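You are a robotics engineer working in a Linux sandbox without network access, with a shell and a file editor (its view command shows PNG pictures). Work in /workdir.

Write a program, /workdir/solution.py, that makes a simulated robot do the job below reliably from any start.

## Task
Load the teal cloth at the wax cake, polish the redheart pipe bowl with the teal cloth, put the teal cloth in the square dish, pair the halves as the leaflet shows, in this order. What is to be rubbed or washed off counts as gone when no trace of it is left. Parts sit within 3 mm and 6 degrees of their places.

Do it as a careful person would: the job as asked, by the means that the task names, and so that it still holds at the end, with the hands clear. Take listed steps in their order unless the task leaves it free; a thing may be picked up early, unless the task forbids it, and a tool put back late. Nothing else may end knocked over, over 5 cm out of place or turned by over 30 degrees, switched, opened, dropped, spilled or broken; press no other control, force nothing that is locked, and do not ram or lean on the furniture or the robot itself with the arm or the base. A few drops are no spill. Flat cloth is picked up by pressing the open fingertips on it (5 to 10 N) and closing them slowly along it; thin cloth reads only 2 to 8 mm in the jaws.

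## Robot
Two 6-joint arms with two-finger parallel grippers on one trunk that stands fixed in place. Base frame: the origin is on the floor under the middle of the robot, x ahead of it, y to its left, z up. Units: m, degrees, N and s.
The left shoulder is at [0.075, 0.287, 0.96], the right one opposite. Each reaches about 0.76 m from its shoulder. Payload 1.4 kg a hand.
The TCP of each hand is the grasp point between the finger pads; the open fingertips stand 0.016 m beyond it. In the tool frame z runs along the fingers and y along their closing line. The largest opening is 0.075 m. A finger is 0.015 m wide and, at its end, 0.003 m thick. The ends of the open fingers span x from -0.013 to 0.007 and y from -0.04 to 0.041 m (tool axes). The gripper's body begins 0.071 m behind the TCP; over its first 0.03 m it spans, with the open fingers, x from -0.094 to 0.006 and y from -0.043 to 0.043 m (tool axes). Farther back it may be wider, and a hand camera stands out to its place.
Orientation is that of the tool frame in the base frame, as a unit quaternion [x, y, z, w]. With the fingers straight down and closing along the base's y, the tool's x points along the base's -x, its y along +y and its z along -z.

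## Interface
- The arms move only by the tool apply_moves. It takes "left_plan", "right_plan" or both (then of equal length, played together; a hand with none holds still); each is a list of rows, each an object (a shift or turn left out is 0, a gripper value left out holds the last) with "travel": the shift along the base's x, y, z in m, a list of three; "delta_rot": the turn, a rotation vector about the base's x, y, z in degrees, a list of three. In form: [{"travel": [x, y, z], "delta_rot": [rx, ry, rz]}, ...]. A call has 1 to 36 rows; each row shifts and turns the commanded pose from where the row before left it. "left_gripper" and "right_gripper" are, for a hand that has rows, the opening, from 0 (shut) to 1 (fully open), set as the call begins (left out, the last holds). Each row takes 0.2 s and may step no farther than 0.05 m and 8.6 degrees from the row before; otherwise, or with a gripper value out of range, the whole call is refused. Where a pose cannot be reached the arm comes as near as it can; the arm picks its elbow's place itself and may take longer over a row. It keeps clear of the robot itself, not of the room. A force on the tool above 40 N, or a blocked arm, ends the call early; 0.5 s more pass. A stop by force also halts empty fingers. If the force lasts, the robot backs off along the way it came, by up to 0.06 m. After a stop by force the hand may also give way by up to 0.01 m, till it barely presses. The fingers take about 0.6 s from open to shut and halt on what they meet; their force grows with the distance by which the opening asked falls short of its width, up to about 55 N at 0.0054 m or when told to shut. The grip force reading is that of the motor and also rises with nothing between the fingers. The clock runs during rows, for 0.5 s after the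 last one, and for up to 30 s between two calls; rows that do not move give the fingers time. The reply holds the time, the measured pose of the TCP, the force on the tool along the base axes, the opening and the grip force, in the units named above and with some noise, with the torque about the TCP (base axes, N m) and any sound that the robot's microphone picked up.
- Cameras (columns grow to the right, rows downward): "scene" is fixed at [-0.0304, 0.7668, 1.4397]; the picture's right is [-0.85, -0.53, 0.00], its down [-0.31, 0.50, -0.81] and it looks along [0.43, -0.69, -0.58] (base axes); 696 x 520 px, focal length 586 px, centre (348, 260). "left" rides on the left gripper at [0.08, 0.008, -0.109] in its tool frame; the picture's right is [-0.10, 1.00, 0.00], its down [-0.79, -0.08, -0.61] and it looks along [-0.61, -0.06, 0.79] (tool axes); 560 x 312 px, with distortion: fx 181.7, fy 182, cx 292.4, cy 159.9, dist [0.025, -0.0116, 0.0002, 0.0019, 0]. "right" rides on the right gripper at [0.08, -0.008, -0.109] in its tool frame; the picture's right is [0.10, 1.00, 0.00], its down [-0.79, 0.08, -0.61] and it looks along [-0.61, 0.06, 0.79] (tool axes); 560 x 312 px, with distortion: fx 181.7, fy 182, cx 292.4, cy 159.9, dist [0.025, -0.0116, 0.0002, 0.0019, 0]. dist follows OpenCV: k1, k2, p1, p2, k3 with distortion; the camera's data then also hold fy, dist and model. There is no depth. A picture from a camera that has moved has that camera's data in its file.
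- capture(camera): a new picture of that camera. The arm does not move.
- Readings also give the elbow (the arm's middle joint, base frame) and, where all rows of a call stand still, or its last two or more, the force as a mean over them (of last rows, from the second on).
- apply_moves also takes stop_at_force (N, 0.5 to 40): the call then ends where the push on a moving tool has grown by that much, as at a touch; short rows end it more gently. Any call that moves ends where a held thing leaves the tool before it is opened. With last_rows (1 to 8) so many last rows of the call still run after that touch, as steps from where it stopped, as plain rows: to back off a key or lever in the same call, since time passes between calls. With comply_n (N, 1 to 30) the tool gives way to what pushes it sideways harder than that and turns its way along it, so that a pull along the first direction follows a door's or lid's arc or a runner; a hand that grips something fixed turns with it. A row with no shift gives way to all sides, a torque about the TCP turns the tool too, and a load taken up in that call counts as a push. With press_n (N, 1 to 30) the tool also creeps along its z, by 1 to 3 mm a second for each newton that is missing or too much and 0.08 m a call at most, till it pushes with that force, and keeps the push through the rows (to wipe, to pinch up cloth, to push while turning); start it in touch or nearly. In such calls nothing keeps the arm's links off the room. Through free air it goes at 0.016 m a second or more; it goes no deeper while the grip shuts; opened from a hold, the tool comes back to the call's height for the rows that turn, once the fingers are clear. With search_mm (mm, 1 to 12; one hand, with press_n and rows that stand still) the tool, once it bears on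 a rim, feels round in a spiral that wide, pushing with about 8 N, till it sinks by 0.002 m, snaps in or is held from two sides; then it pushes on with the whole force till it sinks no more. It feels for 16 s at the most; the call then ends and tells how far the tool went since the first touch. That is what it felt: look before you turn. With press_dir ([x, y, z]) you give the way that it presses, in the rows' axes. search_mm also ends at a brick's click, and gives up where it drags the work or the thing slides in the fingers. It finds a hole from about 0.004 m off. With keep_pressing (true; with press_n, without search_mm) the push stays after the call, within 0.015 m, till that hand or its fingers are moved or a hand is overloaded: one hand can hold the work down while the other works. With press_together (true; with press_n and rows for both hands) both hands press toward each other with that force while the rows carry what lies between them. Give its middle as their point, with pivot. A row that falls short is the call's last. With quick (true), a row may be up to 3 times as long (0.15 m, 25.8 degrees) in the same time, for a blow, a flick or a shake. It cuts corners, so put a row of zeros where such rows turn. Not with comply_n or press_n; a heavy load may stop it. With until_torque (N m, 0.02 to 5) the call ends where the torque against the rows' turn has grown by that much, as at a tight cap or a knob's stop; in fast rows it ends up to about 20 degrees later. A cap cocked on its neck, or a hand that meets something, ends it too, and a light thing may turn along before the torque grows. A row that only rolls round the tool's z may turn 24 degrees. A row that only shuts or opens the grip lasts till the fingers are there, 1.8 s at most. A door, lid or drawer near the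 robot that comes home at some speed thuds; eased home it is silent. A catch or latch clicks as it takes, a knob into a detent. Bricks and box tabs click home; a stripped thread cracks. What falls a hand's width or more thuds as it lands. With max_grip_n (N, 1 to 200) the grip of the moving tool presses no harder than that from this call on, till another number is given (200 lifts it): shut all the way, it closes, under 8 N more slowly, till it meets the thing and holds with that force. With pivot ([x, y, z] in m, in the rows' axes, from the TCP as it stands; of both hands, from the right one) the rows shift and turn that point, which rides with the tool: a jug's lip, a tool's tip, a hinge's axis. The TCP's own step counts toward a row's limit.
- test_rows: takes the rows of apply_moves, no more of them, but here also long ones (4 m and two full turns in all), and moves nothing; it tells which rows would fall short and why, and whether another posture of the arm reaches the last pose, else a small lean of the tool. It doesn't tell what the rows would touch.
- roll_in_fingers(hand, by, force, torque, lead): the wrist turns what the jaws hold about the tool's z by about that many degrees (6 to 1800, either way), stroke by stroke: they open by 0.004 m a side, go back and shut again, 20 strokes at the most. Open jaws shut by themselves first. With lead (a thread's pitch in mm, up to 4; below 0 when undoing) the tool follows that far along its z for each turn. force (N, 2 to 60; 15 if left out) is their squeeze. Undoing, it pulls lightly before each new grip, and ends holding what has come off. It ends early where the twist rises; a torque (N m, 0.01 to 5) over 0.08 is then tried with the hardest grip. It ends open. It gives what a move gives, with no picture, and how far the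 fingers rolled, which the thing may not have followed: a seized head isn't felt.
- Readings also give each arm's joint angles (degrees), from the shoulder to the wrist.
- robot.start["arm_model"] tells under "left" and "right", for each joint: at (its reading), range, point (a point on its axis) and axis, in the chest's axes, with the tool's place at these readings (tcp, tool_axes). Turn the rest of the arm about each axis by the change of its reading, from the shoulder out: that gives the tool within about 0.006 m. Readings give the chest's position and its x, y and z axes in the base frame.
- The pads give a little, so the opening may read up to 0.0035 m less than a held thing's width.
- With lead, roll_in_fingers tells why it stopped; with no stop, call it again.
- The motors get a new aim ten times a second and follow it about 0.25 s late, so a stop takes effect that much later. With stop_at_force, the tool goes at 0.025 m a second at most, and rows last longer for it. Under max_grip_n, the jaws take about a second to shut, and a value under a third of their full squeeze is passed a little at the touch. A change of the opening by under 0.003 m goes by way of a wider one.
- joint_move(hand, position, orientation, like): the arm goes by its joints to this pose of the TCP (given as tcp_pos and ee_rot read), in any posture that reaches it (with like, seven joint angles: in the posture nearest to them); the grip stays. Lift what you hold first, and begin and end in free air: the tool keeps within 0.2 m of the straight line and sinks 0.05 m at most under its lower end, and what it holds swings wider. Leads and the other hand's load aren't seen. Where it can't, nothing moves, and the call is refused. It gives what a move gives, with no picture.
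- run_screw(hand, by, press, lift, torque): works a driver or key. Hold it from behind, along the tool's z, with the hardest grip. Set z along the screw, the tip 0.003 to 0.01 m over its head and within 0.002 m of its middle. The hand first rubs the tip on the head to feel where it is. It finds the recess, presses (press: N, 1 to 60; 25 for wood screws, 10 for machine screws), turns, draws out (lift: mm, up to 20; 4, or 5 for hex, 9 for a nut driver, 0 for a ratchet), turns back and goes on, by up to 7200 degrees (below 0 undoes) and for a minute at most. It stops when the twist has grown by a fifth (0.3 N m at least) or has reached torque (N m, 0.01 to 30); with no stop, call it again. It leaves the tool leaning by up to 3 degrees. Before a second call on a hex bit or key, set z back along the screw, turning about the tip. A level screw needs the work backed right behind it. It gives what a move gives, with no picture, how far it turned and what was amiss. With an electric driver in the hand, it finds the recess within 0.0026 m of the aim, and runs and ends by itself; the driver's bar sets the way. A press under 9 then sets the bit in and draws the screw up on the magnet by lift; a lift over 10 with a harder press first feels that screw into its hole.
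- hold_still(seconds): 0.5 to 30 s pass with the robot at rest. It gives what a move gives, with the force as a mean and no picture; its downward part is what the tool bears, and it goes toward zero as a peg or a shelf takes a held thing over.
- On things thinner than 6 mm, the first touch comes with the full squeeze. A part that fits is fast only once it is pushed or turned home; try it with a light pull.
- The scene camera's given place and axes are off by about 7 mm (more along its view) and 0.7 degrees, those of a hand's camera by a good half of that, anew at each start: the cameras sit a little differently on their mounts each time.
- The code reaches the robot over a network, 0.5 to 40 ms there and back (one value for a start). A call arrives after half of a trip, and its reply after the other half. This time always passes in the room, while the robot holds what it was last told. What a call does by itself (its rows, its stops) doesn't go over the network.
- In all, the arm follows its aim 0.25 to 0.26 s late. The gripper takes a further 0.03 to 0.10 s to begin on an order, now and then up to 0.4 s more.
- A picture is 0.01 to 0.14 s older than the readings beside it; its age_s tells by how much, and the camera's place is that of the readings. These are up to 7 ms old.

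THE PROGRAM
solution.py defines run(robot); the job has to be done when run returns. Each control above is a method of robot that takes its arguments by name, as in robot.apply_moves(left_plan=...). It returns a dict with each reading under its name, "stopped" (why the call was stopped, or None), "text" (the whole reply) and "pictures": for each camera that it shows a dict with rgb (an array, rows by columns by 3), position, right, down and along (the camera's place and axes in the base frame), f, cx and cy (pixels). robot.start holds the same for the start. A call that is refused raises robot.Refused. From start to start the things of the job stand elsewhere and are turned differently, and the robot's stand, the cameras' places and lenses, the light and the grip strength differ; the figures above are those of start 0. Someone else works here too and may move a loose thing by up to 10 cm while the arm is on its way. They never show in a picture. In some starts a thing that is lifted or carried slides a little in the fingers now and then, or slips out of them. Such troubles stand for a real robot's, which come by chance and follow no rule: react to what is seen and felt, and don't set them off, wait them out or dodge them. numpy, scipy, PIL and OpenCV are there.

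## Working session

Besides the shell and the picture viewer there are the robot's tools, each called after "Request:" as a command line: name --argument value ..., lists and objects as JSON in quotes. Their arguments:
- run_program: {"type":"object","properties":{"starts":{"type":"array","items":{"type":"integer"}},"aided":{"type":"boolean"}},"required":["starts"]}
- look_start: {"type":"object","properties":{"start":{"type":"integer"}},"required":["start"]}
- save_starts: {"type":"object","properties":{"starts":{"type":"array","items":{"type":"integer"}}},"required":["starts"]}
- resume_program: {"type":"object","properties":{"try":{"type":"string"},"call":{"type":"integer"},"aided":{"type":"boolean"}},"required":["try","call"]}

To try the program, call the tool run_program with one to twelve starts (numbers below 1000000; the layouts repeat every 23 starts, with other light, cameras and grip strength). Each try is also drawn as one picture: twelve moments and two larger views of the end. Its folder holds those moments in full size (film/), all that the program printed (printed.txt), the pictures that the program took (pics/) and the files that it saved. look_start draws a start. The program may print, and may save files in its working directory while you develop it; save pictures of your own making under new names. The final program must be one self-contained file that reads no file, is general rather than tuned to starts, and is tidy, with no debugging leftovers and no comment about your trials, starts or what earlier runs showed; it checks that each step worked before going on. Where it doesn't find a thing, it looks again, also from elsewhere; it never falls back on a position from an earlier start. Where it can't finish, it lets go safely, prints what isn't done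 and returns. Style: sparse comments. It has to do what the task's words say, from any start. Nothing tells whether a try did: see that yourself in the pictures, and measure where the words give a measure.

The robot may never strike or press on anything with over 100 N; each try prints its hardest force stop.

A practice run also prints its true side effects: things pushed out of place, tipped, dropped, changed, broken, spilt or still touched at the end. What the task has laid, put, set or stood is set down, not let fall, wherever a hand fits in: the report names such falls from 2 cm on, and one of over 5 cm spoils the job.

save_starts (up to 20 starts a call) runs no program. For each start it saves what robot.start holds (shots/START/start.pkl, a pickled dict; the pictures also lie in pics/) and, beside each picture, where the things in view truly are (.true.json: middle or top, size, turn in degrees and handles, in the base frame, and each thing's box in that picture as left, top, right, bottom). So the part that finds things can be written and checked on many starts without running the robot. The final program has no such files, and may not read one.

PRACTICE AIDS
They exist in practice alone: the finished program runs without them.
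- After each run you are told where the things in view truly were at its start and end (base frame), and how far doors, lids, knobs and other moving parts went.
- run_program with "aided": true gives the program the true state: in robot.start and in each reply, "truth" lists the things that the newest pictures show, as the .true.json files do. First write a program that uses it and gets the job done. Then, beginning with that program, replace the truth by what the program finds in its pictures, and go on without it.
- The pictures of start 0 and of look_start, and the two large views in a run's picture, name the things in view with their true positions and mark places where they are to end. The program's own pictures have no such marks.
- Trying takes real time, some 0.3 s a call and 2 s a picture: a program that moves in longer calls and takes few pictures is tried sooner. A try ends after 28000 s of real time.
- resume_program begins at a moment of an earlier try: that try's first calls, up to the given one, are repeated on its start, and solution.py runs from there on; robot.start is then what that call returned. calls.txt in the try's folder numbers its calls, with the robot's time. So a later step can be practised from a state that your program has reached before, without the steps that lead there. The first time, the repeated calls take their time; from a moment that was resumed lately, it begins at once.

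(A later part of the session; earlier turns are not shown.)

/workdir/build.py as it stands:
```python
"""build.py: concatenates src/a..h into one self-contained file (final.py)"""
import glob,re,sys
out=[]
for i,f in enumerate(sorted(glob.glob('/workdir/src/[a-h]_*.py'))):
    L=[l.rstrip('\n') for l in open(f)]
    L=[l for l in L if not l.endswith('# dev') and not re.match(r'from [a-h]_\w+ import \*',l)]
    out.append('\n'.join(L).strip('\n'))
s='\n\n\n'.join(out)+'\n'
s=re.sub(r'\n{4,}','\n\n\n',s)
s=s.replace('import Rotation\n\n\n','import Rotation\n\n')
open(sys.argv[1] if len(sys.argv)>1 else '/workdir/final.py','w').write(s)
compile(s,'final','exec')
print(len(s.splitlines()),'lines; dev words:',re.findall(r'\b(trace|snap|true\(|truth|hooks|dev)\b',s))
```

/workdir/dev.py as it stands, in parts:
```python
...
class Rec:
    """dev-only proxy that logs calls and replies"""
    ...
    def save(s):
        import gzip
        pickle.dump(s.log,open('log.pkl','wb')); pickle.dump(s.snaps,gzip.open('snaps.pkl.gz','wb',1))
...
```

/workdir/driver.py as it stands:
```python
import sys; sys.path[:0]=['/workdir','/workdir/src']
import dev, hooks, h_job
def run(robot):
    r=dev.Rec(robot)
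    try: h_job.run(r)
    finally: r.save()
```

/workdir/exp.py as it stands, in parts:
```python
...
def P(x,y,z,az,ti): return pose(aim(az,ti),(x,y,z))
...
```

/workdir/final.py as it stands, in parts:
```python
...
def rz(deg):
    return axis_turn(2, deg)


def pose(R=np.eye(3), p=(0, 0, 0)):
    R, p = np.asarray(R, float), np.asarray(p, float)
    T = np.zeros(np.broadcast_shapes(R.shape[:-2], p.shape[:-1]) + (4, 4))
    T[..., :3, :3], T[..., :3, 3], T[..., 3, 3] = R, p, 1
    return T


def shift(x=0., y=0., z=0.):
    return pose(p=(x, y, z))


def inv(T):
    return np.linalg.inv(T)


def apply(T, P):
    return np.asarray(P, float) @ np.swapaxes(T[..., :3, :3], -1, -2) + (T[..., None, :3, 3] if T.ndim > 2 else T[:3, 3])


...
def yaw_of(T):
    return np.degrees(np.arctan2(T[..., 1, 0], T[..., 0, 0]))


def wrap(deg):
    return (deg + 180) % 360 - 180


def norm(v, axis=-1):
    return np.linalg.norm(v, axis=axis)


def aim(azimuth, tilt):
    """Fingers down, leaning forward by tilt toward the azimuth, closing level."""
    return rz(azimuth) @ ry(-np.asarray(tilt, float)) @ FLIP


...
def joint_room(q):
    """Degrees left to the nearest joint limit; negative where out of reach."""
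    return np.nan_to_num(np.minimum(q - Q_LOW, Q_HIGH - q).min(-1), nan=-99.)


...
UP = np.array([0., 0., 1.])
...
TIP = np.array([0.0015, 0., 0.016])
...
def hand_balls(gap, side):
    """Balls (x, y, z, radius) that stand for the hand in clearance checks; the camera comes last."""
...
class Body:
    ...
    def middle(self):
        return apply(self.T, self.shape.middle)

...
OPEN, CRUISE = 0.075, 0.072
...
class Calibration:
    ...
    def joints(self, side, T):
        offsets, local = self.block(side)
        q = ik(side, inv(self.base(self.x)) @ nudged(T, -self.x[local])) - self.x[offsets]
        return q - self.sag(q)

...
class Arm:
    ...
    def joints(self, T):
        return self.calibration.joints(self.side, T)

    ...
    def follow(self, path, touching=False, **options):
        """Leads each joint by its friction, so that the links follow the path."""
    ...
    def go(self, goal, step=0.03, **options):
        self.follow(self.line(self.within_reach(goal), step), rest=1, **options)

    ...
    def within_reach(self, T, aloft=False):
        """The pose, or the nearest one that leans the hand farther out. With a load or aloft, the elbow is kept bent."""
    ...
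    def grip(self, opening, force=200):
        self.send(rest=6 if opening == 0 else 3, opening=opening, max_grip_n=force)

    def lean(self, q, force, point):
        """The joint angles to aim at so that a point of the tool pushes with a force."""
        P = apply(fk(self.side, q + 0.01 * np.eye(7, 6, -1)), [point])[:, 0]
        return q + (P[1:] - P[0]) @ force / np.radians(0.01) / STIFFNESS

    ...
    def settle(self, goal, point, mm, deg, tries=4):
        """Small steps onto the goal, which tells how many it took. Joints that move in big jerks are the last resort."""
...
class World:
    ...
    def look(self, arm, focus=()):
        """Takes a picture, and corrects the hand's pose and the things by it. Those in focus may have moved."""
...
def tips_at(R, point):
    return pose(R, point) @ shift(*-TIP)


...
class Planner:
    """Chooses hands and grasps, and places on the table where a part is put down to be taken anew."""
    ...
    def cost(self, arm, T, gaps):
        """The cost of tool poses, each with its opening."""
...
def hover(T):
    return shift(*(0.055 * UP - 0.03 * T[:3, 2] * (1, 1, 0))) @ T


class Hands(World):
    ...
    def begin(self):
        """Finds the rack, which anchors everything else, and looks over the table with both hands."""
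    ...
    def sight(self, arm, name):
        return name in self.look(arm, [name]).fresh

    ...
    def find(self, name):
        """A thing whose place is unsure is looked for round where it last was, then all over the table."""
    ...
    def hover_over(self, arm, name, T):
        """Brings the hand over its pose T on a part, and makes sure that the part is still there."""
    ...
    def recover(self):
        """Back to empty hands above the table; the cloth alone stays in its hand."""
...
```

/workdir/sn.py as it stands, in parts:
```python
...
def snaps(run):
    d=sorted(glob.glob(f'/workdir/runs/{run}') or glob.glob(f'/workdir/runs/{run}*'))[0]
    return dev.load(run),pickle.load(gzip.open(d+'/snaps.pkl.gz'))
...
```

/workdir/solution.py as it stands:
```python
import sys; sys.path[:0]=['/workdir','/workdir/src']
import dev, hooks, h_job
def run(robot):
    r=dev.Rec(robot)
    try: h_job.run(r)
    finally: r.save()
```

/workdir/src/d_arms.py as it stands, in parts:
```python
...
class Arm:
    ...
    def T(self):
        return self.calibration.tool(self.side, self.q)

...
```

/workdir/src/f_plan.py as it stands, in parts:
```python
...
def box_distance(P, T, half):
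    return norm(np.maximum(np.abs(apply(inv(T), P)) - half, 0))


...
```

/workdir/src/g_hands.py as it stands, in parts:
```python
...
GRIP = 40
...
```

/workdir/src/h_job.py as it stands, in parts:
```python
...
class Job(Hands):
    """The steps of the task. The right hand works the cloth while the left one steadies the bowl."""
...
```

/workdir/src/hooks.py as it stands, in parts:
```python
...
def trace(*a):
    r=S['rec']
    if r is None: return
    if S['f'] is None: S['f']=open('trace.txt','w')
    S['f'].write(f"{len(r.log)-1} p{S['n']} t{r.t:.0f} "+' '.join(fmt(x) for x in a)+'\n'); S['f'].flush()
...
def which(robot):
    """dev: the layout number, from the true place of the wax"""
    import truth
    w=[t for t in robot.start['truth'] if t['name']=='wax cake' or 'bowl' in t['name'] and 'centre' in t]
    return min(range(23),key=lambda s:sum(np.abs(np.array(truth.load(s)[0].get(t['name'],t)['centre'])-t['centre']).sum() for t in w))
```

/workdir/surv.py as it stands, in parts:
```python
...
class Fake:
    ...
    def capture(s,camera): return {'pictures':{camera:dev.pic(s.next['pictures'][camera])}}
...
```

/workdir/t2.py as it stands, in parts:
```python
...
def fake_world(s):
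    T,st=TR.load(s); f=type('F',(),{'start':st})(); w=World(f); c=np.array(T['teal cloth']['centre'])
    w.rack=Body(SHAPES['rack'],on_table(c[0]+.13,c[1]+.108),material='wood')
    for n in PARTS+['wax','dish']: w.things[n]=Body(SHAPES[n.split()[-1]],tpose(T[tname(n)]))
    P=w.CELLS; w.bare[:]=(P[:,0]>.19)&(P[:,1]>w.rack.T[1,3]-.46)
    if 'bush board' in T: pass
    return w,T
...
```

View /workdir/v/a.jpg

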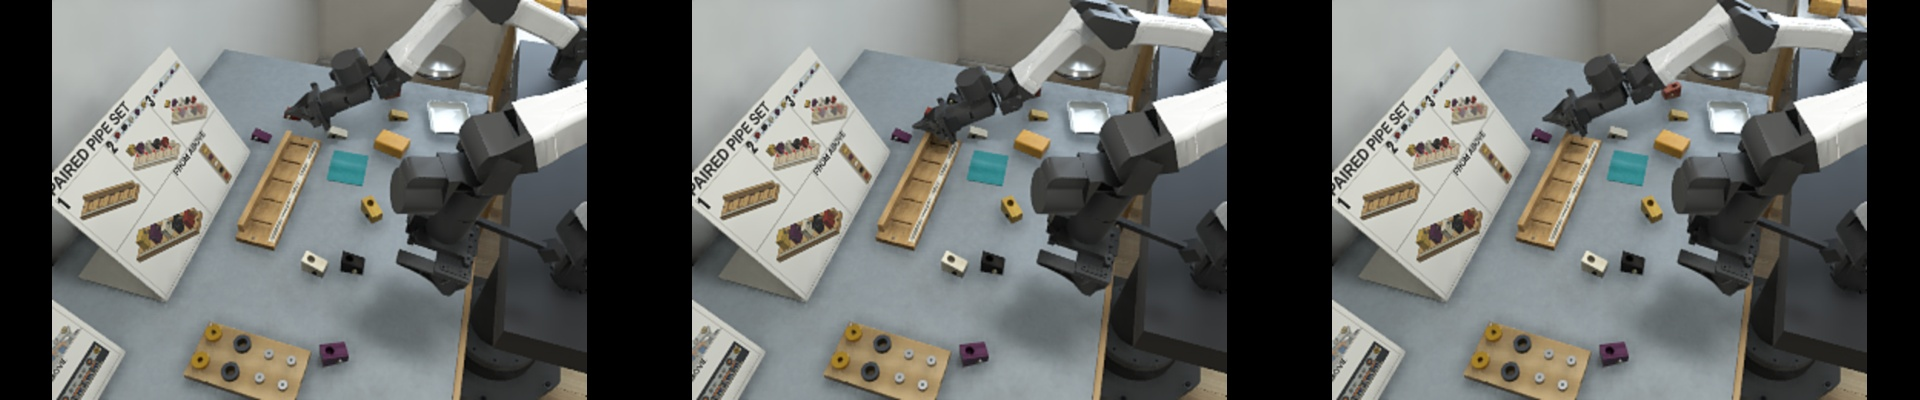

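```bash
cd /workdir && cat > t4.py <<'EOF'
from sn import *
from f_plan import *
log,S=snaps('020_start12')
rack=S[-1]['rack']
for k in range(15,len(S)):
    s=S[k]; T=s['tool']; tip=apply(T,TIP)
    if tip[2]-TABLE>0.04: continue
    B=hand_balls(0,-1); P=apply(T,B[:,:3])
    d=np.array([box_distance(P,rack@t,h)-B[:,3] for t,h in SHAPES['rack'].boxes]+[P[:,2]-TABLE-B[:,3]])
    print(k+1,s['call'],'tip',np.round((tip-(0,0,TABLE))*1e3),'tilt',np.degrees(np.arccos(-T[2,2])).round(1),[(n,int(d[i].argmin()),round(d[i].min()*1e3,1)) for i,n in enumerate(('base','rail','table'))], np.round(s['things']['purpleheart stem'][0][:3,3]*1e3), np.round(rack[:3,3]*1e3))
print(np.round(B[26:]*1e3))
EOF
python t4.py; python lagd.py 020_start12 49 58 | cut -c1-220
```

```text
16 37 tip [733.   4.  32.] tilt 63.9 [('base', 29, np.float64(18.8)), ('rail', 16, np.float64(3.4)), ('table', 0, np.float64(29.1))] [747.   6. 740.] [643. 148. 740.]
17 39 tip [734.   7.  30.] tilt 65.1 [('base', 29, np.float64(14.6)), ('rail', 16, np.float64(1.3)), ('table', 0, np.float64(27.4))] [747.   6. 740.] [643. 148. 740.]
18 45 tip [738.   6.  31.] tilt 66.4 [('base', 29, np.float64(12.8)), ('rail', 20, np.float64(1.0)), ('table', 0, np.float64(28.0))] [746.   6. 740.] [643. 148. 740.]
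21 63 tip [732.   6.  30.] tilt 63.5 [('base', 29, np.float64(17.2)), ('rail', 16, np.float64(1.2)), ('table', 0, np.float64(27.2))] [747.   6. 740.] [643. 148. 740.]
22 67 tip [735.   8.  31.] tilt 65.3 [('base', 29, np.float64(14.6)), ('rail', 20, np.float64(1.0)), ('table', 0, np.float64(27.8))] [747.   6. 740.] [643. 148. 740.]
23 73 tip [738.   8.  32.] tilt 66.6 [('base', 29, np.float64(13.2)), ('rail', 20, np.float64(0.5)), ('table', 0, np.float64(28.7))] [746.   6. 740.] [643. 148. 740.]
26 91 tip [736.   7.  30.] tilt 63.4 [('base', 29, np.float64(17.9)), ('rail', 20, np.float64(2.8)), ('table', 0, np.float64(27.6))] [746.   6. 740.] [643. 148. 740.]
27 94 tip [738.   7.  29.] tilt 65.1 [('base', 29, np.float64(13.7)), ('rail', 20, np.float64(1.3)), ('table', 0, np.float64(26.4))] [746.   6. 740.] [643. 148. 740.]
28 100 tip [742.   8.  30.] tilt 66.1 [('base', 29, np.float64(12.7)), ('rail', 20, np.float64(0.3)), ('table', 0, np.float64(27.4))] [746.   7. 740.] [643. 148. 740.]
31 118 tip [730.   7.  29.] tilt 63.5 [('base', 29, np.float64(16.7)), ('rail', 16, np.float64(0.3)), ('table', 0, np.float64(26.5))] [747.   6. 740.] [643. 148. 740.]
32 123 tip [735.   7.  30.] tilt 65.5 [('base', 29, np.float64(13.9)), ('rail', 20, np.float64(1.0)), ('table', 0, np.float64(27.3))] [746.   6. 740.] [643. 148. 740.]
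34 134 tip [733.   5.  30.] tilt 64.0 [('base', 29, np.float64(15.8)), ('rail', 16, np.float64(0.6)), ('table', 0, np.float64(26.8))] [747.   6. 740.] [643. 148. 740.]
35 139 tip [735.  10.  31.] tilt 65.5 [('base', 29, np.float64(14.9)), ('rail', 20, np.float64(0.1)), ('table', 0, np.float64(28.3))] [746.   6. 740.] [643. 148. 740.]
36 145 tip [739.   7.  32.] tilt 67.2 [('base', 29, np.float64(12.6)), ('rail', 20, np.float64(0.4)), ('table', 29, np.float64(28.6))] [746.   6. 740.] [643. 148. 740.]
[[ -80.   13.  -62.   13.]
 [ -80.  -13.  -62.   13.]
 [ -18.  -28.  -92.   25.]
 [ -18.   28.  -92.   25.]
 [ -70.  -28.  -92.   25.]
 [ -70.   28.  -92.   25.]
 [ -44.    0. -140.   40.]
 [  15.    0. -125.   12.]
 [  48.    0. -117.   12.]
 [  80.   -8. -109.   17.]]
50 r 5 dc   0.32  -1.74   3.75  -2.02  -0.28  -0.14 | dq   0.04  -0.82   2.39  -2.61  -0.11  -0.17 | lag   1.74  -0.40   2.84   7.07   0.19  -1.60
52 r 5 dc   0.33  -1.56   3.39  -1.84  -0.29  -0.15 | dq   0.48  -2.20   4.20  -1.59  -1.08  -0.31 | lag   1.59   0.24   2.03   6.82   0.99  -1.44
54 r 5 dc   0.34  -1.42   3.12  -1.70  -0.29  -0.15 | dq   0.20  -1.69   3.70  -2.00  -0.21  -0.20 | lag   1.72   0.51   1.45   7.12   0.91  -1.39
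56 r 11 dc  -0.90 -17.48  16.51 -10.51  -2.22   0.37 | dq   0.35 -14.59  17.50  -2.41  -0.41  -0.22 | lag   0.47  -2.38   0.46  -0.98  -0.90  -0.80
57 r 3 dc   0.00   0.00   0.00   0.00   0.00   0.00 | dq   0.01  -0.08   0.10  -0.18   0.01  -0.08 | lag   0.46  -2.31   0.36  -0.80  -0.92  -0.72
```

```bash
cd /workdir && cat t2.py | head -30 && cat > t5.py <<'EOF'
from t2 import *
w,T=fake_world(12)
name='purpleheart stem'; part=w.things[name]
for n in ('redheart stem','ebony stem','holly stem'): w.things.pop(n)
pl=Planner(w,[name])
def clear(T,gap,side):
    B=hand_balls(gap,side); P=apply(T,B[:,:3])
    d=np.min([box_distance(P,*b) for b in pl.boxes],0)-B[:,3]
    h=P[...,2]-TABLE-B[:,3]
    return d.min(-1),h[...,2:].min(-1)
for arm in w.arms:
  az=np.degrees(np.arctan2(part.middle[1]-.3*arm.side,part.middle[0]-.06))
  for x0,y0 in ((-.016,0),(-.016,-.008),(-.008,-.006)):
    pt=apply(part.T,(x0,y0,.0155+x0*.274))
    print(arm.name,x0,y0)
    for roll in range(-90,91,15):
        veer,tilt=np.meshgrid(np.arange(-10,31,2.),np.arange(44,75,1.))
        TT=tips_at((aim(az+veer,tilt)@rz(roll)).reshape(-1,3,3),pt+.002*UP)
        q=arm.joints(TT); d,h=clear(TT,0,arm.side)
        ok=(joint_room(q)>0)&(d>.002)&(h>.002)
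        if ok.any():
            k=np.where(ok,q[:,2],0).argmax(); print('  roll',roll,'veer',veer.ravel()[k],'tilt',tilt.ravel()[k],'elbow %.0f clear %.1f %.1f'%(q[k,2],d[k]*1e3,h[k]*1e3))
EOF
python t5.py
```

```text
from surv import *
from f_plan import *
import time
def fake_world(s):
    T,st=TR.load(s); f=type('F',(),{'start':st})(); w=World(f); c=np.array(T['teal cloth']['centre'])
    w.rack=Body(SHAPES['rack'],on_table(c[0]+.13,c[1]+.108),material='wood')
    for n in PARTS+['wax','dish']: w.things[n]=Body(SHAPES[n.split()[-1]],tpose(T[tname(n)]))
    P=w.CELLS; w.bare[:]=(P[:,0]>.19)&(P[:,1]>w.rack.T[1,3]-.46)
    if 'bush board' in T: pass
    return w,T
if __name__=='__main__':
  for s in map(int,sys.argv[1:]):
    w,T=fake_world(s); o=[]; t=time.time()
    for n in PARTS:
        wood,kind=n.split(); home=w.rack.T@POCKETS[wood]@(SEAT if kind=='stem' else np.eye(4)); txt=n[:3]+kind[0].upper()
        for leg in range(5):
            p=Planner(w,[n,wood+' bowl'] if kind=='stem' else [n]); r=p.route_home(kind,w.things[n].T,home)
            if not np.isfinite(r.cost): txt+=' NONE'; break
            arm,g,to,last,total=r; G=g.T
            if leg==0: txt+=f'[{total:.0f}]'
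            txt+=f" {arm.name[0]}{'E' if g.width>.04 else '+' if G[0,0]<0 else '-'}{np.degrees(np.arcsin(G[2,0]*-1)):.0f}{'S' if .03<g.width<.04 else ''}{'n' if g.gap<.05 else ''}"; w.things[n].T=to
            if last: break
        w.things[n].T=home; o+=[txt] if 'NONE' in txt or float(txt.split('[')[1].split(']')[0])>23 or 'E' in txt or 'n' in txt else []
    print(s,f'{time.time()-t:.0f}s',' | '.join(o))
left -0.016 0
left -0.016 -0.008
left -0.008 -0.006
right -0.016 0
  roll -60 veer 22.0 tilt 58.0 elbow 34 clear 2.0 13.9
  roll -45 veer 20.0 tilt 65.0 elbow 43 clear 2.7 3.8
  roll -30 veer 10.0 tilt 60.0 elbow 28 clear 6.2 3.2
  roll 60 veer -6.0 tilt 62.0 elbow 43 clear 2.2 13.6
  roll 75 veer -10.0 tilt 68.0 elbow 53 clear 2.9 8.2
  roll 90 veer -8.0 tilt 67.0 elbow 53 clear 2.3 4.5
right -0.016 -0.008
  roll -90 veer 30.0 tilt 66.0 elbow 50 clear 2.4 6.5
  roll -75 veer 26.0 tilt 71.0 elbow 54 clear 2.0 2.5
  roll -60 veer 28.0 tilt 72.0 elbow 51 clear 3.1 4.0
  roll -45 veer 12.0 tilt 65.0 elbow 48 clear 2.9 3.8
  roll -30 veer 8.0 tilt 60.0 elbow 34 clear 9.2 3.2
  roll 45 veer 6.0 tilt 61.0 elbow 30 clear 2.2 3.2
  roll 60 veer -6.0 tilt 62.0 elbow 46 clear 2.4 13.6
  roll 75 veer -10.0 tilt 68.0 elbow 55 clear 3.0 8.2
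  roll 90 veer -10.0 tilt 68.0 elbow 57 clear 2.7 2.6
right -0.008 -0.006
  roll -90 veer 30.0 tilt 69.0 elbow 47 clear 2.0 2.9
  roll -75 veer 28.0 tilt 72.0 elbow 48 clear 2.7 2.8
  roll -60 veer 28.0 tilt 73.0 elbow 46 clear 2.2 3.9
  roll -45 veer 12.0 tilt 66.0 elbow 43 clear 6.8 3.6
  roll -30 veer 8.0 tilt 61.0 elbow 25 clear 10.8 2.9
  roll 60 veer -10.0 tilt 61.0 elbow 38 clear 3.5 16.0
  roll 75 veer -10.0 tilt 68.0 elbow 50 clear 4.1 10.4
  roll 90 veer -10.0 tilt 69.0 elbow 52 clear 4.2 2.9
```

```bash
cd /workdir && cat > x_drag.py <<'EOF'
import sys; sys.path[:0]=['/workdir','/workdir/src']
import dev, hooks
from h_job import *
def run(robot):
    r=dev.Rec(robot)
    try:
        j=Job(r); j.begin()
        lay=hooks.which(robot)
        # tilt, roll, gap, push, direction, x0, y0
        if lay==3: name='redheart stem'; V=((62,-45,0,3,270,-.008,.006),(62,-45,0,3,225,-.005,.006),(62,-45,0,3,180,0,0),(62,-45,0,3,0,-.012,0),(62,-45,.014,3,270,-.008,-.004),(62,-45,.014,3,225,-.005,-.004),(62,-45,.014,3,180,0,-.005),(48,0,0,3,270,-.005,.006),(48,0,0,3,225,0,.006),(62,-45,0,3,0,-.012,0))
        else:
            stems=[n for n in PARTS if 'stem' in n and n in j.things]
            name=min(stems,key=lambda n:abs(norm(j.things[n].middle[:2]-(.06,-.3))-.6)+abs(wrap(yaw_of(j.things[n].T)))/200)
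            V=((62,-75,0,3,270,-.008,.006),(62,-75,0,3,225,-.005,.006),(62,-45,0,.7,225,-.005,.006),(62,-45,0,8,225,-.005,.006),(62,-45,0,3,0,-.012,0),(62,-45,.014,8,225,-.005,-.004),(62,-45,.014,.7,225,-.005,-.004),(62,-45,.014,3,0,-.012,-.004),(62,-45,0,3,90,-.008,-.006),(62,-45,0,3,135,-.005,-.006))
        for tilt,roll,gap,push,d,x0,y0 in V:
          try:
            part=j.find(name); arm=j.right
            az=np.degrees(np.arctan2(part.middle[1]-.3*arm.side,part.middle[0]-.06))
            pt=apply(part.T,(x0,y0,.0155+x0*.274)); R0=aim(az,tilt)@rz(roll)
            C=np.array([.006,np.sign(R0[2,1])*gap/2 if gap else -np.sign(R0[2,1])*.00265*(roll!=0),.0147])
            poke=inv(part.T)@pose(R0,pt)@shift(*-C)
            if joint_room(arm.joints(shift(z=-.003)@part.T@poke))<0: trace('X out of reach',tilt,roll,x0); continue
            way=.03*(part.T[:3,:3]@rz(d)[:,0])
            planned=j.hover_over(arm,name,poke); Ct=lambda: r.truth[name.replace(' ',' pipe ')]; c0=np.array(Ct()['centre'])
            for height in (0.02, 0.007):
                arm.go(shift(z=height) @ j.things[name].T @ poke, 0.01, opening=gap, max_grip_n=GRIP)
                j.sight(arm, name)
                T = j.things[name].T @ poke
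                arm.settle(shift(z=height) @ T, TIP, (2, 2, 3), 4)
            T, pull = arm.within_reach(T), push/2 * way / norm(way)
            path = [arm.lean(arm.joints(arm.within_reach(shift(z=z) @ T)), -p*push/3 * UP, TIP) for z, p in ((0.005, 0), (0.002, 0), (0, 1), (0, 2), (0, 3))]
            arm.follow(path,touching=True,rest=1); o=[]; R=part.T[:3,:3]; drop=np.r_[0,0,.274*(way@R[:,0])*(d in (180,225,135))]
            for a,b in ((0,0),(0,.25),(.25,.5),(.5,.75),(.75,1)):
                if b: arm.follow([arm.lean(arm.joints(shift(*s * (way+drop)) @ T), pull - push * UP, TIP) for s in np.linspace(a, b, 3)[1:]], touching=True)
                j.look(arm) if b==0 else r.capture(camera=arm.name)
                m=(apply(arm.T,C)-part.T[:3,3])@R*1e3; c=(np.array(Ct()['centre'])-c0)@R*1e3
                o.append(f"{m[0]:.0f},{m[1]:.0f},{m[2]:.0f} p {c[0]:.0f},{c[1]:.0f} {Ct().get('yaw'):.0f}/{Ct().get('tilt')} |")
            arm.go(hover(arm.T), 0.012); arm.grip(OPEN); j.things[name].trust=.3; j.sight(arm, name)
            trace('X',roll,int(gap*1e3),push,d,*o)
          except Trouble as e:
            trace('X TROUBLE',e); j.recover()
    finally: r.save()
EOF
cp x_drag.py solution.py
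```

```text
(no output)
```

Request:
run_program --starts '[3,0]' --aided true

```text
start 3: the program ran to its end; ended at 268 s after 246 calls; force stops 0; side effects: none; picture: runs/021_start3/film.png
truly, at the start (base frame, m): teal cloth middle [0.455, 0.002, 0.742], its own corners [[0.408, 0.049, 0.742], [0.417, -0.05, 0.742], [0.501, -0.044, 0.742], [0.492, 0.055, 0.742]], 100% lying open; wax cake middle [0.36, -0.096, 0.755], turned -39.0 degrees; redheart pipe bowl middle [0.565, -0.293, 0.757], turned 61.0 degrees; square dish top [0.242, -0.234, 0.744], turned -108.0 degrees; boxwood pipe bowl middle [0.476, 0.182, 0.757], turned 43.0 degrees; boxwood pipe stem middle [0.421, -0.231, 0.745], turned 8.0 degrees; purpleheart pipe bowl middle [0.33, 0.284, 0.757], turned 176.0 degrees; purpleheart pipe stem middle [0.58, -0.125, 0.745], turned -4.0 degrees; holly pipe bowl middle [0.507, 0.393, 0.757], turned -114.0 degrees; holly pipe stem middle [0.445, -0.141, 0.745], turned 0.0 degrees; ebony pipe bowl middle [0.431, 0.267, 0.757], turned 46.0 degrees; ebony pipe stem middle [0.681, -0.127, 0.745], turned 26.0 degrees; redheart pipe stem middle [0.565, -0.212, 0.745], turned -21.0 degrees; square dish middle [0.242, -0.234, 0.748], turned -108.0 degrees; small drill bush middle [0.425, 0.489, 0.758], turned -90.0 degrees; small drill bush middle [0.465, 0.489, 0.758], turned -90.0 degrees
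truly, at the end (base frame, m): teal cloth middle [0.455, 0.002, 0.742], its own corners [[0.408, 0.049, 0.742], [0.417, -0.05, 0.742], [0.501, -0.044, 0.742], [0.492, 0.055, 0.742]], 100% lying open; wax cake middle [0.36, -0.096, 0.755], turned -39.0 degrees; redheart pipe bowl middle [0.565, -0.293, 0.757], turned 61.0 degrees; square dish top [0.242, -0.234, 0.744], turned -108.0 degrees; boxwood pipe bowl middle [0.476, 0.182, 0.757], turned 43.0 degrees; boxwood pipe stem middle [0.421, -0.231, 0.745], turned 8.0 degrees; purpleheart pipe bowl middle [0.33, 0.284, 0.757], turned 176.0 degrees; purpleheart pipe stem middle [0.58, -0.125, 0.745], turned -4.0 degrees; holly pipe bowl middle [0.507, 0.393, 0.757], turned -114.0 degrees; holly pipe stem middle [0.445, -0.141, 0.745], turned 0.0 degrees; ebony pipe bowl middle [0.431, 0.267, 0.757], turned 46.0 degrees; ebony pipe stem middle [0.681, -0.127, 0.745], turned 26.0 degrees; redheart pipe stem middle [0.569, -0.23, 0.745], turned -16.0 degrees; small drill bush middle [0.425, 0.489, 0.758], turned -90.0 degrees; small drill bush middle [0.425, 0.531, 0.758], turned -90.0 degrees; small drill bush middle [0.465, 0.489, 0.758], turned -90.0 degrees

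start 0: the program ran to its end; ended at 269 s after 232 calls; force stops 0; side effects: none; picture: runs/021_start0/film.png
truly, at the start (base frame, m): teal cloth middle [0.455, 0.002, 0.742], its own corners [[0.408, 0.049, 0.742], [0.417, -0.05, 0.742], [0.501, -0.044, 0.742], [0.492, 0.055, 0.742]], 100% lying open; wax cake middle [0.429, -0.115, 0.755], turned 23.0 degrees; redheart pipe bowl middle [0.343, -0.306, 0.757], turned -136.0 degrees; square dish top [0.27, -0.134, 0.744], turned -99.0 degrees; boxwood pipe bowl middle [0.445, 0.311, 0.757], turned -57.0 degrees; boxwood pipe stem middle [0.55, -0.263, 0.745], turned -21.0 degrees; purpleheart pipe bowl middle [0.504, 0.418, 0.757], turned 29.0 degrees; purpleheart pipe stem middle [0.598, -0.115, 0.745], turned -29.0 degrees; holly pipe bowl middle [0.591, 0.424, 0.757], turned 133.0 degrees; holly pipe stem middle [0.523, -0.109, 0.745], turned 5.0 degrees; ebony pipe bowl middle [0.407, 0.244, 0.757], turned 2.0 degrees; ebony pipe stem middle [0.632, -0.183, 0.745], turned 20.0 degrees; redheart pipe stem middle [0.519, -0.185, 0.745], turned 17.0 degrees; square dish middle [0.27, -0.134, 0.748], turned -99.0 degrees
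truly, at the end (base frame, m): teal cloth middle [0.455, 0.002, 0.742], its own corners [[0.408, 0.049, 0.742], [0.417, -0.05, 0.742], [0.501, -0.044, 0.742], [0.492, 0.055, 0.742]], 100% lying open; wax cake middle [0.429, -0.115, 0.755], turned 23.0 degrees; redheart pipe bowl middle [0.343, -0.306, 0.757], turned -136.0 degrees; square dish top [0.27, -0.134, 0.744], turned -99.0 degrees; boxwood pipe bowl middle [0.445, 0.311, 0.757], turned -57.0 degrees; boxwood pipe stem middle [0.55, -0.263, 0.745], turned -21.0 degrees; purpleheart pipe bowl middle [0.504, 0.418, 0.757], turned 29.0 degrees; purpleheart pipe stem middle [0.598, -0.115, 0.745], turned -29.0 degrees; holly pipe bowl middle [0.591, 0.424, 0.757], turned 133.0 degrees; holly pipe stem middle [0.523, -0.109, 0.745], turned 5.0 degrees; ebony pipe bowl middle [0.407, 0.244, 0.757], turned 2.0 degrees; ebony pipe stem middle [0.638, -0.181, 0.745], turned 15.0 degrees; redheart pipe stem middle [0.519, -0.185, 0.745], turned 17.0 degrees; small drill bush middle [0.425, 0.489, 0.758], turned -90.0 degrees; small drill bush middle [0.425, 0.531, 0.758], turned -90.0 degrees; small drill bush middle [0.465, 0.489, 0.758], turned -90.0 degrees
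```

```bash
cd /workdir && cp driver.py solution.py; grep -h " X " runs/021_start{3,0}/trace.txt | cut -d' ' -f5-
```

```text
-45 0 3 270 -12,8,14 p 0,0 -21/15 | -8,-4,15 p 0,0 -21/15 | -10,-19,9 p 0,-1 -21/15 | -17,-28,0 p 0,0 -21/15 | -19,-35,0 p 0,0 -21/15 |
-45 0 3 225 -5,6,15 p 0,0 -21/15 | -12,-0,13 p 0,0 -21/15 | -18,-5,11 p 0,-1 -21/15 | -22,-10,10 p 0,-1 -21/16 | -33,-22,0 p 0,0 -21/15 |
-45 0 3 180 -4,2,16 p 0,-1 -21/15 | -13,2,13 p 0,-1 -21/15 | -20,5,11 p 0,-1 -21/15 | -28,5,8 p 1,-1 -21/16 | -36,3,-0 p 1,-1 -21/15 |
-45 0 3 0 -14,1,12 p 0,0 -21/15 | -1,1,15 p 0,0 -21/15 | 8,2,18 p 0,0 -21/15 | 15,3,20 p 0,0 -21/15 | 21,2,19 p 1,0 -21/11 |
-45 14 3 270 -6,-0,22 p 0,0 -21/15 | -3,-15,24 p 0,0 -22/15 | -4,-21,23 p 0,0 -21/15 | -11,-34,12 p 1,0 -22/15 | -11,-37,12 p 1,0 -22/15 |
-45 14 3 225 -3,-2,23 p 0,0 -22/15 | -9,-8,21 p 0,0 -22/15 | -15,-12,20 p 1,0 -22/16 | -23,-18,11 p 1,0 -22/15 | -25,-22,11 p 1,0 -22/15 |
-45 14 3 180 1,-1,24 p 0,0 -22/15 | -14,-1,13 p 3,-7 -12/15 | -20,-1,12 p 3,-7 -12/15 | -24,-1,12 p 3,-7 -12/15 | -30,-1,12 p 3,-7 -12/15 |
0 0 3 270 -8,6,16 p 0,0 -12/15 | -7,1,16 p 0,0 -12/15 | -8,-7,16 p 0,-2 -13/15 | -5,-16,16 p 2,-4 -14/17 | -13,-35,7 p 2,-5 -16/16 |
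0 0 3 225 -3,5,17 p 0,0 -16/15 | -6,1,16 p -1,-1 -16/15 | -10,-3,15 p -1,-1 -16/15 | -16,-7,14 p -2,-2 -17/15 | -20,-12,12 p -1,-2 -16/16 |
-45 0 3 0 -13,1,13 p 0,0 -16/15 | -0,-1,16 p 0,0 -16/15 | 7,1,18 p 0,0 -16/15 | 19,1,20 p 0,0 -16/15 | 22,1,20 p 1,0 -16/7 |
-75 0 3 270 -11,6,13 p 0,0 20/15 | -13,-12,13 p 0,0 20/15 | -11,-22,12 p 0,0 20/15 | -13,-28,9 p 1,-1 15/23 | -17,-35,3 p -2,-2 12/37 |
-75 0 3 225 -7,6,15 p 0,0 19/15 | -18,-8,12 p 0,0 19/15 | -23,-16,10 p 1,-0 19/15 | -31,-22,7 p 1,-0 19/16 | -36,-21,1 p 1,1 19/15 |
-45 0 0.70 225 -6,6,15 p 0,0 19/15 | -14,-2,14 p 0,0 19/15 | -16,-8,13 p 0,0 19/15 | -25,-12,6 p 1,3 15/15 | -33,-17,1 p 1,3 15/15 |
TROUBLE the right arm was stopped: stopped in row 8 (right hand): the arm was blocked (hand on something outside); the commanded pose is now the measured one
-45 0 3 0 -13,-1,13 p 0,0 15/15 | -3,-0,16 p 0,0 15/15 | 8,0,19 p 0,1 15/15 | 16,1,21 p 0,1 15/15 | 20,1,19 p 0,1 15/15 |
TROUBLE the right arm was stopped: stopped in row 8 (right hand): the arm was blocked (hand on something outside); the commanded pose is now the measured one
-45 14 0.70 225 3,-8,27 p 1,-0 15/15 | -3,-14,27 p 1,-0 15/15 | -7,-19,26 p 1,-0 15/15 | -13,-22,24 p 1,-0 15/15 | -18,-28,20 p 2,2 12/15 |
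-45 14 3 0 -5,-7,25 p 1,-0 11/15 | 4,-4,28 p 1,-0 11/15 | 15,-3,32 p 1,-0 11/15 | 26,-2,31 p 1,-0 11/15 | 30,-2,32 p 3,-1 11/6 |
-45 0 3 90 -7,-7,14 p 0,0 12/15 | -5,12,15 p 0,0 12/15 | -12,16,1 p 2,-2 13/15 | -13,18,1 p 2,-2 13/15 | -14,21,1 p 2,-2 13/15 |
-45 0 3 135 -5,-5,15 p 0,0 13/15 | -11,4,13 p 0,0 13/15 | -15,11,12 p 0,0 13/15 | -28,16,1 p 1,-1 15/15 | -31,18,1 p 1,-1 15/15 |
```

```bash
cd /workdir && grep "DRAG\|dragged\|TROUBLE\|LEG purpleheart stem" runs/018_start12/trace.txt | grep -v LEG | sed 's/purpleheart stem //' | cut -c1-190 | head -64
```

```text
501 p184 t850 TROUBLE the grip on the ebony stem is not square
555 p204 t935 DRAG right [-38.9 -38.9 0.0] [-15.0 -0.0 14.3] [24886.6 85518.8 40427.8 -8.1 -9.4 -77.7] TRUE [102.0, -144.0, 5.0] -2.0 15
558 p205 t947 TROUBLE the is not where it was
584 p215 t991 DRAG right [-56.6 -56.6 0.0] [-15.0 -0.0 14.3] [24420.1 83921.4 43387.6 -9.0 -8.6 -77.7] TRUE [102.0, -144.0, 5.0] -2.0 15
592 p218 t1015 dragged [5.7 0.6 8.6 1.5 -1.4 -0.3] [9.6 5.1 -3.8]
598 p220 t1025 DRAG right [-30.6 -73.9 0.0] [-15.0 0.0 14.3] [22340.8 83210.6 45299.4 -10.5 0.4 -72.9] TRUE [96.0, -144.0, 5.0] 4.0 15
605 p223 t1043 dragged [4.6 1.6 8.7 1.2 -1.1 -0.2] [11.8 5.9 -3.7]
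608 p224 t1048 DRAG right [-30.6 -73.9 0.0] [-15.0 -0.0 14.3] [22333.8 84210.6 43402.1 -9.8 0.6 -72.9] TRUE [96.0, -144.0, 5.0] 4.0 15
616 p227 t1065 dragged [4.5 2.4 9.0 1.2 -1.1 -0.2] [10.8 5.4 -4.1]
619 p228 t1069 DRAG right [-30.6 -73.9 0.0] [-15.0 -0.0 14.3] [22341.0 84105.3 43559.5 -9.9 0.6 -72.8] TRUE [96.0, -144.0, 5.0] 4.0 15
627 p231 t1086 dragged [5.5 2.0 8.8 1.1 -1.2 -0.3] [10.8 5.5 -4.5]
630 p232 t1091 DRAG right [-30.6 -73.9 0.0] [-15.0 -0.0 14.3] [22349.5 83968.5 43814.8 -9.9 0.5 -72.9] TRUE [96.0, -145.0, 5.0] 4.0 15
638 p235 t1108 dragged [5.3 3.4 8.6 1.2 -1.2 -0.5] [11.2 5.4 -4.2]
641 p236 t1112 DRAG right [-30.6 -73.9 0.0] [-15.0 -0.0 14.3] [22337.9 84099.3 43509.9 -9.7 0.5 -73.0] TRUE [96.0, -145.0, 5.0] 4.0 15
650 p239 t1130 dragged [6.2 3.4 8.8 1.2 -1.5 -0.4] [10.6 6.0 -4.3]
653 p240 t1135 DRAG right [-30.6 -73.9 0.0] [-15.0 -0.0 14.3] [22313.5 84921.9 41774.3 -8.8 0.5 -73.0] TRUE [97.0, -145.0, 5.0] 4.0 15
661 p243 t1152 dragged [4.6 2.6 8.5 0.9 -1.1 -0.5] [10.9 5.8 -4.6]
664 p244 t1156 TROUBLE the did not get to its place
669 p245 t1168 DRAG right [-30.6 -73.9 0.0] [-15.0 0.0 14.3] [22226.5 84102.8 43567.4 -9.8 0.6 -73.0] TRUE [97.0, -145.0, 5.0] 4.0 15
677 p248 t1191 dragged [5.4 0.3 8.9 0.9 -1.2 -0.5] [12.0 6.0 -3.8]
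680 p249 t1195 DRAG right [-30.6 -73.9 0.0] [-14.9 0.0 14.3] [22258.5 84788.0 42108.3 -9.1 0.7 -73.0] TRUE [97.0, -145.0, 5.0] 4.0 15
689 p252 t1213 dragged [5.9 0.6 9.3 1.0 -1.4 -0.5] [10.3 5.4 -4.4]
692 p253 t1217 DRAG right [-30.6 -73.9 0.0] [-15.0 -0.0 14.3] [22214.6 84689.5 42320.0 -9.2 0.7 -73.0] TRUE [97.0, -145.0, 5.0] 4.0 15
700 p256 t1234 dragged [6.2 1.7 8.9 1.1 -1.2 -0.6] [11.2 5.2 -4.1]
703 p257 t1238 DRAG right [-30.6 -73.9 0.0] [-15.0 -0.0 14.3] [22216.0 84979.1 41686.5 -8.8 0.7 -73.0] TRUE [97.0, -145.0, 5.0] 4.0 15
711 p260 t1255 dragged [5.7 1.9 8.9 1.1 -1.3 -0.7] [11.9 5.1 -4.1]
714 p261 t1259 DRAG right [-30.6 -73.9 0.0] [-15.0 -0.0 14.3] [22224.0 85135.7 41368.7 -8.7 0.7 -73.0] TRUE [98.0, -145.0, 5.0] 4.0 15
723 p264 t1277 dragged [5.9 1.5 9.0 1.2 -1.1 -0.6] [9.8 5.3 -4.6]
726 p265 t1281 DRAG right [-30.6 -73.9 0.0] [-15.0 -0.0 14.3] [22189.3 85191.2 41218.9 -8.6 0.7 -73.0] TRUE [98.0, -145.0, 5.0] 4.0 15
735 p268 t1299 dragged [6.5 2.1 8.9 1.3 -1.2 -0.7] [10.7 4.9 -3.2]
738 p269 t1304 DRAG right [-30.6 -73.9 0.0] [-15.0 0.0 14.3] [22215.3 85053.5 41450.6 -8.6 0.6 -73.1] TRUE [98.0, -145.0, 5.0] 4.0 15
747 p272 t1322 dragged [5.4 2.1 8.8 1.3 -1.1 -0.4] [10.3 4.7 -4.1]
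750 p273 t1326 TROUBLE the did not get to its place
755 p274 t1338 DRAG right [-30.6 -73.9 0.0] [-15.0 0.0 14.3] [22101.3 84421.0 42861.1 -9.4 0.7 -73.0] TRUE [98.0, -145.0, 5.0] 4.0 15
764 p277 t1362 dragged [6.2 0.2 9.0 1.3 -1.2 -0.5] [11.5 5.8 -3.3]
767 p278 t1366 DRAG right [-30.6 -73.9 0.0] [-15.0 -0.0 14.3] [22152.6 85138.6 41319.6 -8.6 0.7 -73.0] TRUE [98.0, -145.0, 5.0] 4.0 15
779 p281 t1387 dragged [6.1 1.1 8.5 1.1 -1.2 -0.5] [11.3 4.4 -4.2]
782 p282 t1391 DRAG right [-30.6 -73.9 0.0] [-15.0 -0.0 14.3] [22145.8 84271.9 43175.8 -9.6 0.7 -73.1] TRUE [99.0, -146.0, 5.0] 4.0 15
792 p285 t1410 dragged [6.5 1.0 9.1 1.0 -1.4 -0.5] [10.7 4.7 -5.2]
795 p286 t1414 DRAG right [-30.6 -73.9 0.0] [-15.0 0.0 14.3] [22143.8 84988.5 41613.0 -8.7 0.7 -73.1] TRUE [99.0, -146.0, 5.0] 4.0 15
806 p289 t1434 dragged [6.7 0.6 8.9 1.2 -1.5 -0.5] [9.8 5.1 -4.1]
809 p290 t1438 DRAG right [-30.6 -73.9 0.0] [-15.0 -0.0 14.3] [22088.5 85269.2 41076.5 -8.5 0.8 -73.1] TRUE [99.0, -146.0, 5.0] 4.0 15
819 p293 t1457 dragged [6.8 1.2 9.2 1.2 -1.4 -0.4] [11.0 6.0 -4.9]
822 p294 t1461 DRAG right [-30.6 -73.9 0.0] [-15.0 -0.0 14.3] [22087.8 85076.7 41481.7 -8.7 0.8 -73.0] TRUE [99.0, -146.0, 5.0] 4.0 15
835 p297 t1483 dragged [6.7 0.8 9.0 1.2 -1.4 -0.4] [11.5 5.8 -4.2]
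838 p298 t1488 DRAG right [-30.6 -73.9 0.0] [-15.0 -0.0 14.3] [22088.2 85243.2 41106.7 -8.5 0.8 -73.0] TRUE [99.0, -146.0, 5.0] 4.0 15
848 p301 t1506 dragged [5.7 0.9 8.5 1.0 -1.4 -0.4] [10.8 5.4 -4.7]
851 p302 t1511 TROUBLE the did not get to its place
856 p303 t1523 DRAG right [-56.6 -56.6 0.0] [-15.0 -0.0 14.3] [21971.6 84842.4 42021.1 -9.1 0.8 -73.1] TRUE [99.0, -146.0, 5.0] 4.0 15
866 p306 t1547 dragged [8.7 -0.3 8.7 1.1 -1.7 -0.5] [10.3 5.7 -4.5]
869 p307 t1551 DRAG right [-30.6 -73.9 0.0] [-15.0 0.0 14.3] [22043.4 83750.8 42165.3 -3.1 0.8 -87.6] TRUE [93.0, -146.0, 5.0] 10.0 15
878 p310 t1570 dragged [8.7 -0.1 9.7 1.1 -1.9 -0.4] [11.3 4.9 -3.7]
881 p311 t1574 DRAG right [-30.6 -73.9 0.0] [-8.0 -0.0 16.2] [23677.5 80476.1 46103.0 -3.6 -7.5 -78.1] TRUE [85.0, -154.0, 5.0] 17.0 15
889 p314 t1591 dragged [8.5 -1.7 10.0 1.0 -1.8 -0.7] [10.9 5.9 -4.7]
892 p315 t1595 DRAG right [-56.6 -56.6 0.0] [-15.0 -0.0 14.3] [25749.1 76246.5 49852.1 -3.1 3.7 34.1] TRUE [75.0, -165.0, 5.0] 19.0 15
901 p318 t1616 dragged [7.9 -1.1 7.6 0.5 -2.3 -1.1] [9.0 6.6 -3.5]
904 p319 t1620 DRAG right [-30.6 -73.9 0.0] [-8.0 -0.0 16.2] [24768.8 77836.5 45386.0 -0.7 4.8 19.6] TRUE [69.0, -169.0, 5.0] 19.0 15
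916 p322 t1643 dragged [9.5 -0.7 9.1 0.4 -2.4 -0.8] [11.1 5.7 -3.6]
```

```bash
cd /workdir
cat > x_drag.py <<'EOF'
import sys; sys.path[:0]=['/workdir','/workdir/src']
import dev, hooks
from h_job import *
def run(robot):
    r=dev.Rec(robot)
    try:
        j=Job(r); j.begin()
        name='purpleheart stem'; arm=j.right
        # roll, push, direction, x0, y0
        V=((-75,3,227,-.015,0),(-75,3,227,-.015,0),(-45,3,227,-.015,0),(-45,3,200,-.012,-.004),(-75,3,250,-.016,.004),(-30,3,227,-.014,0),(-75,5,227,-.015,0),(-75,3,227,-.015,.008),(-45,3,227,-.015,.008),(-30,3,240,-.016,.008),(-15,3,240,-.016,.008),(0,3,240,-.016,.008))
        for roll,push,d,x0,y0 in V:
          try:
            part=j.find(name); pl=Planner(j,[name])
            az=np.degrees(np.arctan2(part.middle[1]-.3*arm.side,part.middle[0]-.06))
            pt=apply(part.T,(x0,y0,.0155+x0*.274))
            veer,tilt=np.meshgrid(np.arange(-10,31,2.),np.arange(44,75,1.))
            TT=tips_at((aim(az+veer,tilt)@rz(roll)).reshape(-1,3,3),pt+.002*UP)
            c=pl.cost(arm,TT,0); k=c.argmin()
            if not np.isfinite(c[k]): trace('X out of reach',roll,x0,y0); continue
            poke=inv(part.T)@TT[k]; C=TIP
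            way=.036*(part.T[:3,:3]@rz(d)[:,0])
            planned=j.hover_over(arm,name,poke); Ct=lambda: r.truth[name.replace(' ',' pipe ')]; c0=np.array(Ct()['centre'])
            for height in (0.02, 0.007):
                arm.go(shift(z=height) @ j.things[name].T @ poke, 0.01, opening=0, max_grip_n=GRIP)
                j.sight(arm, name)
                T = j.things[name].T @ poke
                arm.settle(shift(z=height) @ T, TIP, (2, 2, 3), 4)
            T, pull = arm.within_reach(shift(z=-.002)@T), push/2 * way / norm(way)
            path = [arm.lean(arm.joints(arm.within_reach(shift(z=z) @ T)), -p*push/3 * UP, TIP) for z, p in ((0.005, 0), (0.002, 0), (0, 1), (0, 2), (0, 3))]
            arm.follow(path,touching=True,rest=1); o=[]; R=part.T[:3,:3]
            for a,b in ((0,0),(0,.15),(.15,.3),(.3,.5),(.5,.75),(.75,1)):
                if b: arm.follow([arm.lean(arm.joints(shift(*s * way) @ T), pull - push * UP, TIP) for s in np.linspace(a, b, 3)[1:]], touching=True)
                j.look(arm) if b==0 else r.capture(camera=arm.name)
                m=(apply(arm.T,C)-part.T[:3,3])@R*1e3; cc=(np.array(Ct()['centre'])-c0)@R*1e3
                o.append(f"{m[0]:.0f},{m[1]:.0f},{m[2]:.0f} p {cc[0]:.0f},{cc[1]:.0f} {Ct().get('yaw'):.0f}/{Ct().get('tilt')} |")
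            arm.go(hover(arm.T), 0.012); arm.grip(OPEN); j.things[name].trust=.3; j.sight(arm, name)
            trace('X',roll,push,d,int(veer.ravel()[k]),int(tilt.ravel()[k]),int(c[k]),*o,Ct()['centre'][:2])
          except Trouble as e:
            trace('X TROUBLE',e); j.recover()
    finally: r.save()
EOF
cp x_drag.py solution.py
```

```text
(no output)
```

Request:
run_program --starts '[12]' --aided true

```text
start 12: the program ran to its end; ended at 134 s after 99 calls; force stops 1, the hardest at 40 N; side effects: none; picture: runs/022_start12/film.png
truly, at the start (base frame, m): teal cloth middle [0.505, 0.052, 0.742], its own corners [[0.458, 0.099, 0.742], [0.467, 0.0, 0.742], [0.551, 0.005, 0.742], [0.542, 0.105, 0.742]], 100% lying open; wax cake middle [0.42, -0.044, 0.755], turned 75.0 degrees; redheart pipe bowl middle [0.464, -0.251, 0.757], turned 37.0 degrees; square dish top [0.3, -0.188, 0.744], turned 104.0 degrees; boxwood pipe bowl middle [0.421, 0.173, 0.757], turned 136.0 degrees; boxwood pipe stem middle [0.427, -0.163, 0.745], turned 19.0 degrees; purpleheart pipe bowl middle [0.412, 0.502, 0.757], turned -149.0 degrees; purpleheart pipe stem middle [0.737, 0.016, 0.745], turned -2.0 degrees; holly pipe bowl middle [0.496, 0.341, 0.757], turned 173.0 degrees; holly pipe stem middle [0.559, -0.05, 0.745], turned 11.0 degrees; ebony pipe bowl middle [0.426, 0.316, 0.757], turned -175.0 degrees; ebony pipe stem middle [0.651, -0.163, 0.745], turned 3.0 degrees; redheart pipe stem middle [0.689, -0.088, 0.745], turned 1.0 degrees; square dish middle [0.3, -0.188, 0.748], turned 104.0 degrees
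truly, at the end (base frame, m): teal cloth middle [0.505, 0.052, 0.742], its own corners [[0.458, 0.099, 0.742], [0.467, 0.0, 0.742], [0.551, 0.005, 0.742], [0.542, 0.105, 0.742]], 100% lying open; wax cake middle [0.42, -0.044, 0.755], turned 75.0 degrees; redheart pipe bowl middle [0.464, -0.251, 0.757], turned 37.0 degrees; square dish top [0.3, -0.188, 0.744], turned 104.0 degrees; boxwood pipe bowl middle [0.421, 0.173, 0.757], turned 136.0 degrees; boxwood pipe stem middle [0.427, -0.163, 0.745], turned 19.0 degrees; purpleheart pipe bowl middle [0.412, 0.502, 0.757], turned -149.0 degrees; purpleheart pipe stem middle [0.738, 0.016, 0.745], turned -2.0 degrees; holly pipe bowl middle [0.496, 0.341, 0.757], turned 173.0 degrees; holly pipe stem middle [0.559, -0.05, 0.745], turned 11.0 degrees; ebony pipe bowl middle [0.426, 0.316, 0.757], turned -175.0 degrees; redheart pipe stem middle [0.689, -0.088, 0.745], turned 1.0 degrees; small drill bush middle [0.475, 0.539, 0.758], turned -90.0 degrees; small drill bush middle [0.475, 0.581, 0.758], turned -90.0 degrees; small drill bush middle [0.515, 0.539, 0.758], turned -90.0 degrees; leaflet middle [0.836, 0.284, 0.873], turned -89.0 degrees
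```

```bash
cd /workdir && cp driver.py solution.py; grep -h " X " runs/022_start12/trace.txt | cut -d' ' -f2,5-
```

```text
p14 out of reach -75 -0.01 0
p14 out of reach -75 -0.01 0
p19 -45 3 227 28 66 11 -13,4,16 p 0,0 -2/15 | -19,-0,16 p 0,0 -2/15 | -21,-2,15 p 0,0 -2/15 | -28,-7,14 p 0,0 -2/15 | -36,-13,13 p 0,0 -2/15 | -42,-19,13 p 0,0 -2/15 | [0.737, 0.016]
p23 TROUBLE the right arm was stopped: stopped in row 5 (right hand): the force on the tool passed its limit at 40 N (the readings are from after the stop); the commanded pose is now the measured one
p23 out of reach -75 -0.02 0.00
p23 out of reach -30 -0.01 0
p23 out of reach -75 -0.01 0
p23 out of reach -75 -0.01 0.01
p28 -45 3 227 12 62 28 -13,7,15 p 0,0 -2/15 | -16,2,16 p 0,0 -2/15 | -20,-2,14 p 0,0 -2/15 | -22,-6,15 p 0,0 -2/15 | -33,-23,4 p 0,0 -2/15 | -41,-28,4 p 0,0 -2/15 | [0.738, 0.016]
p28 out of reach -30 -0.02 0.01
p28 out of reach -15 -0.02 0.01
p28 out of reach 0 -0.02 0.01
```

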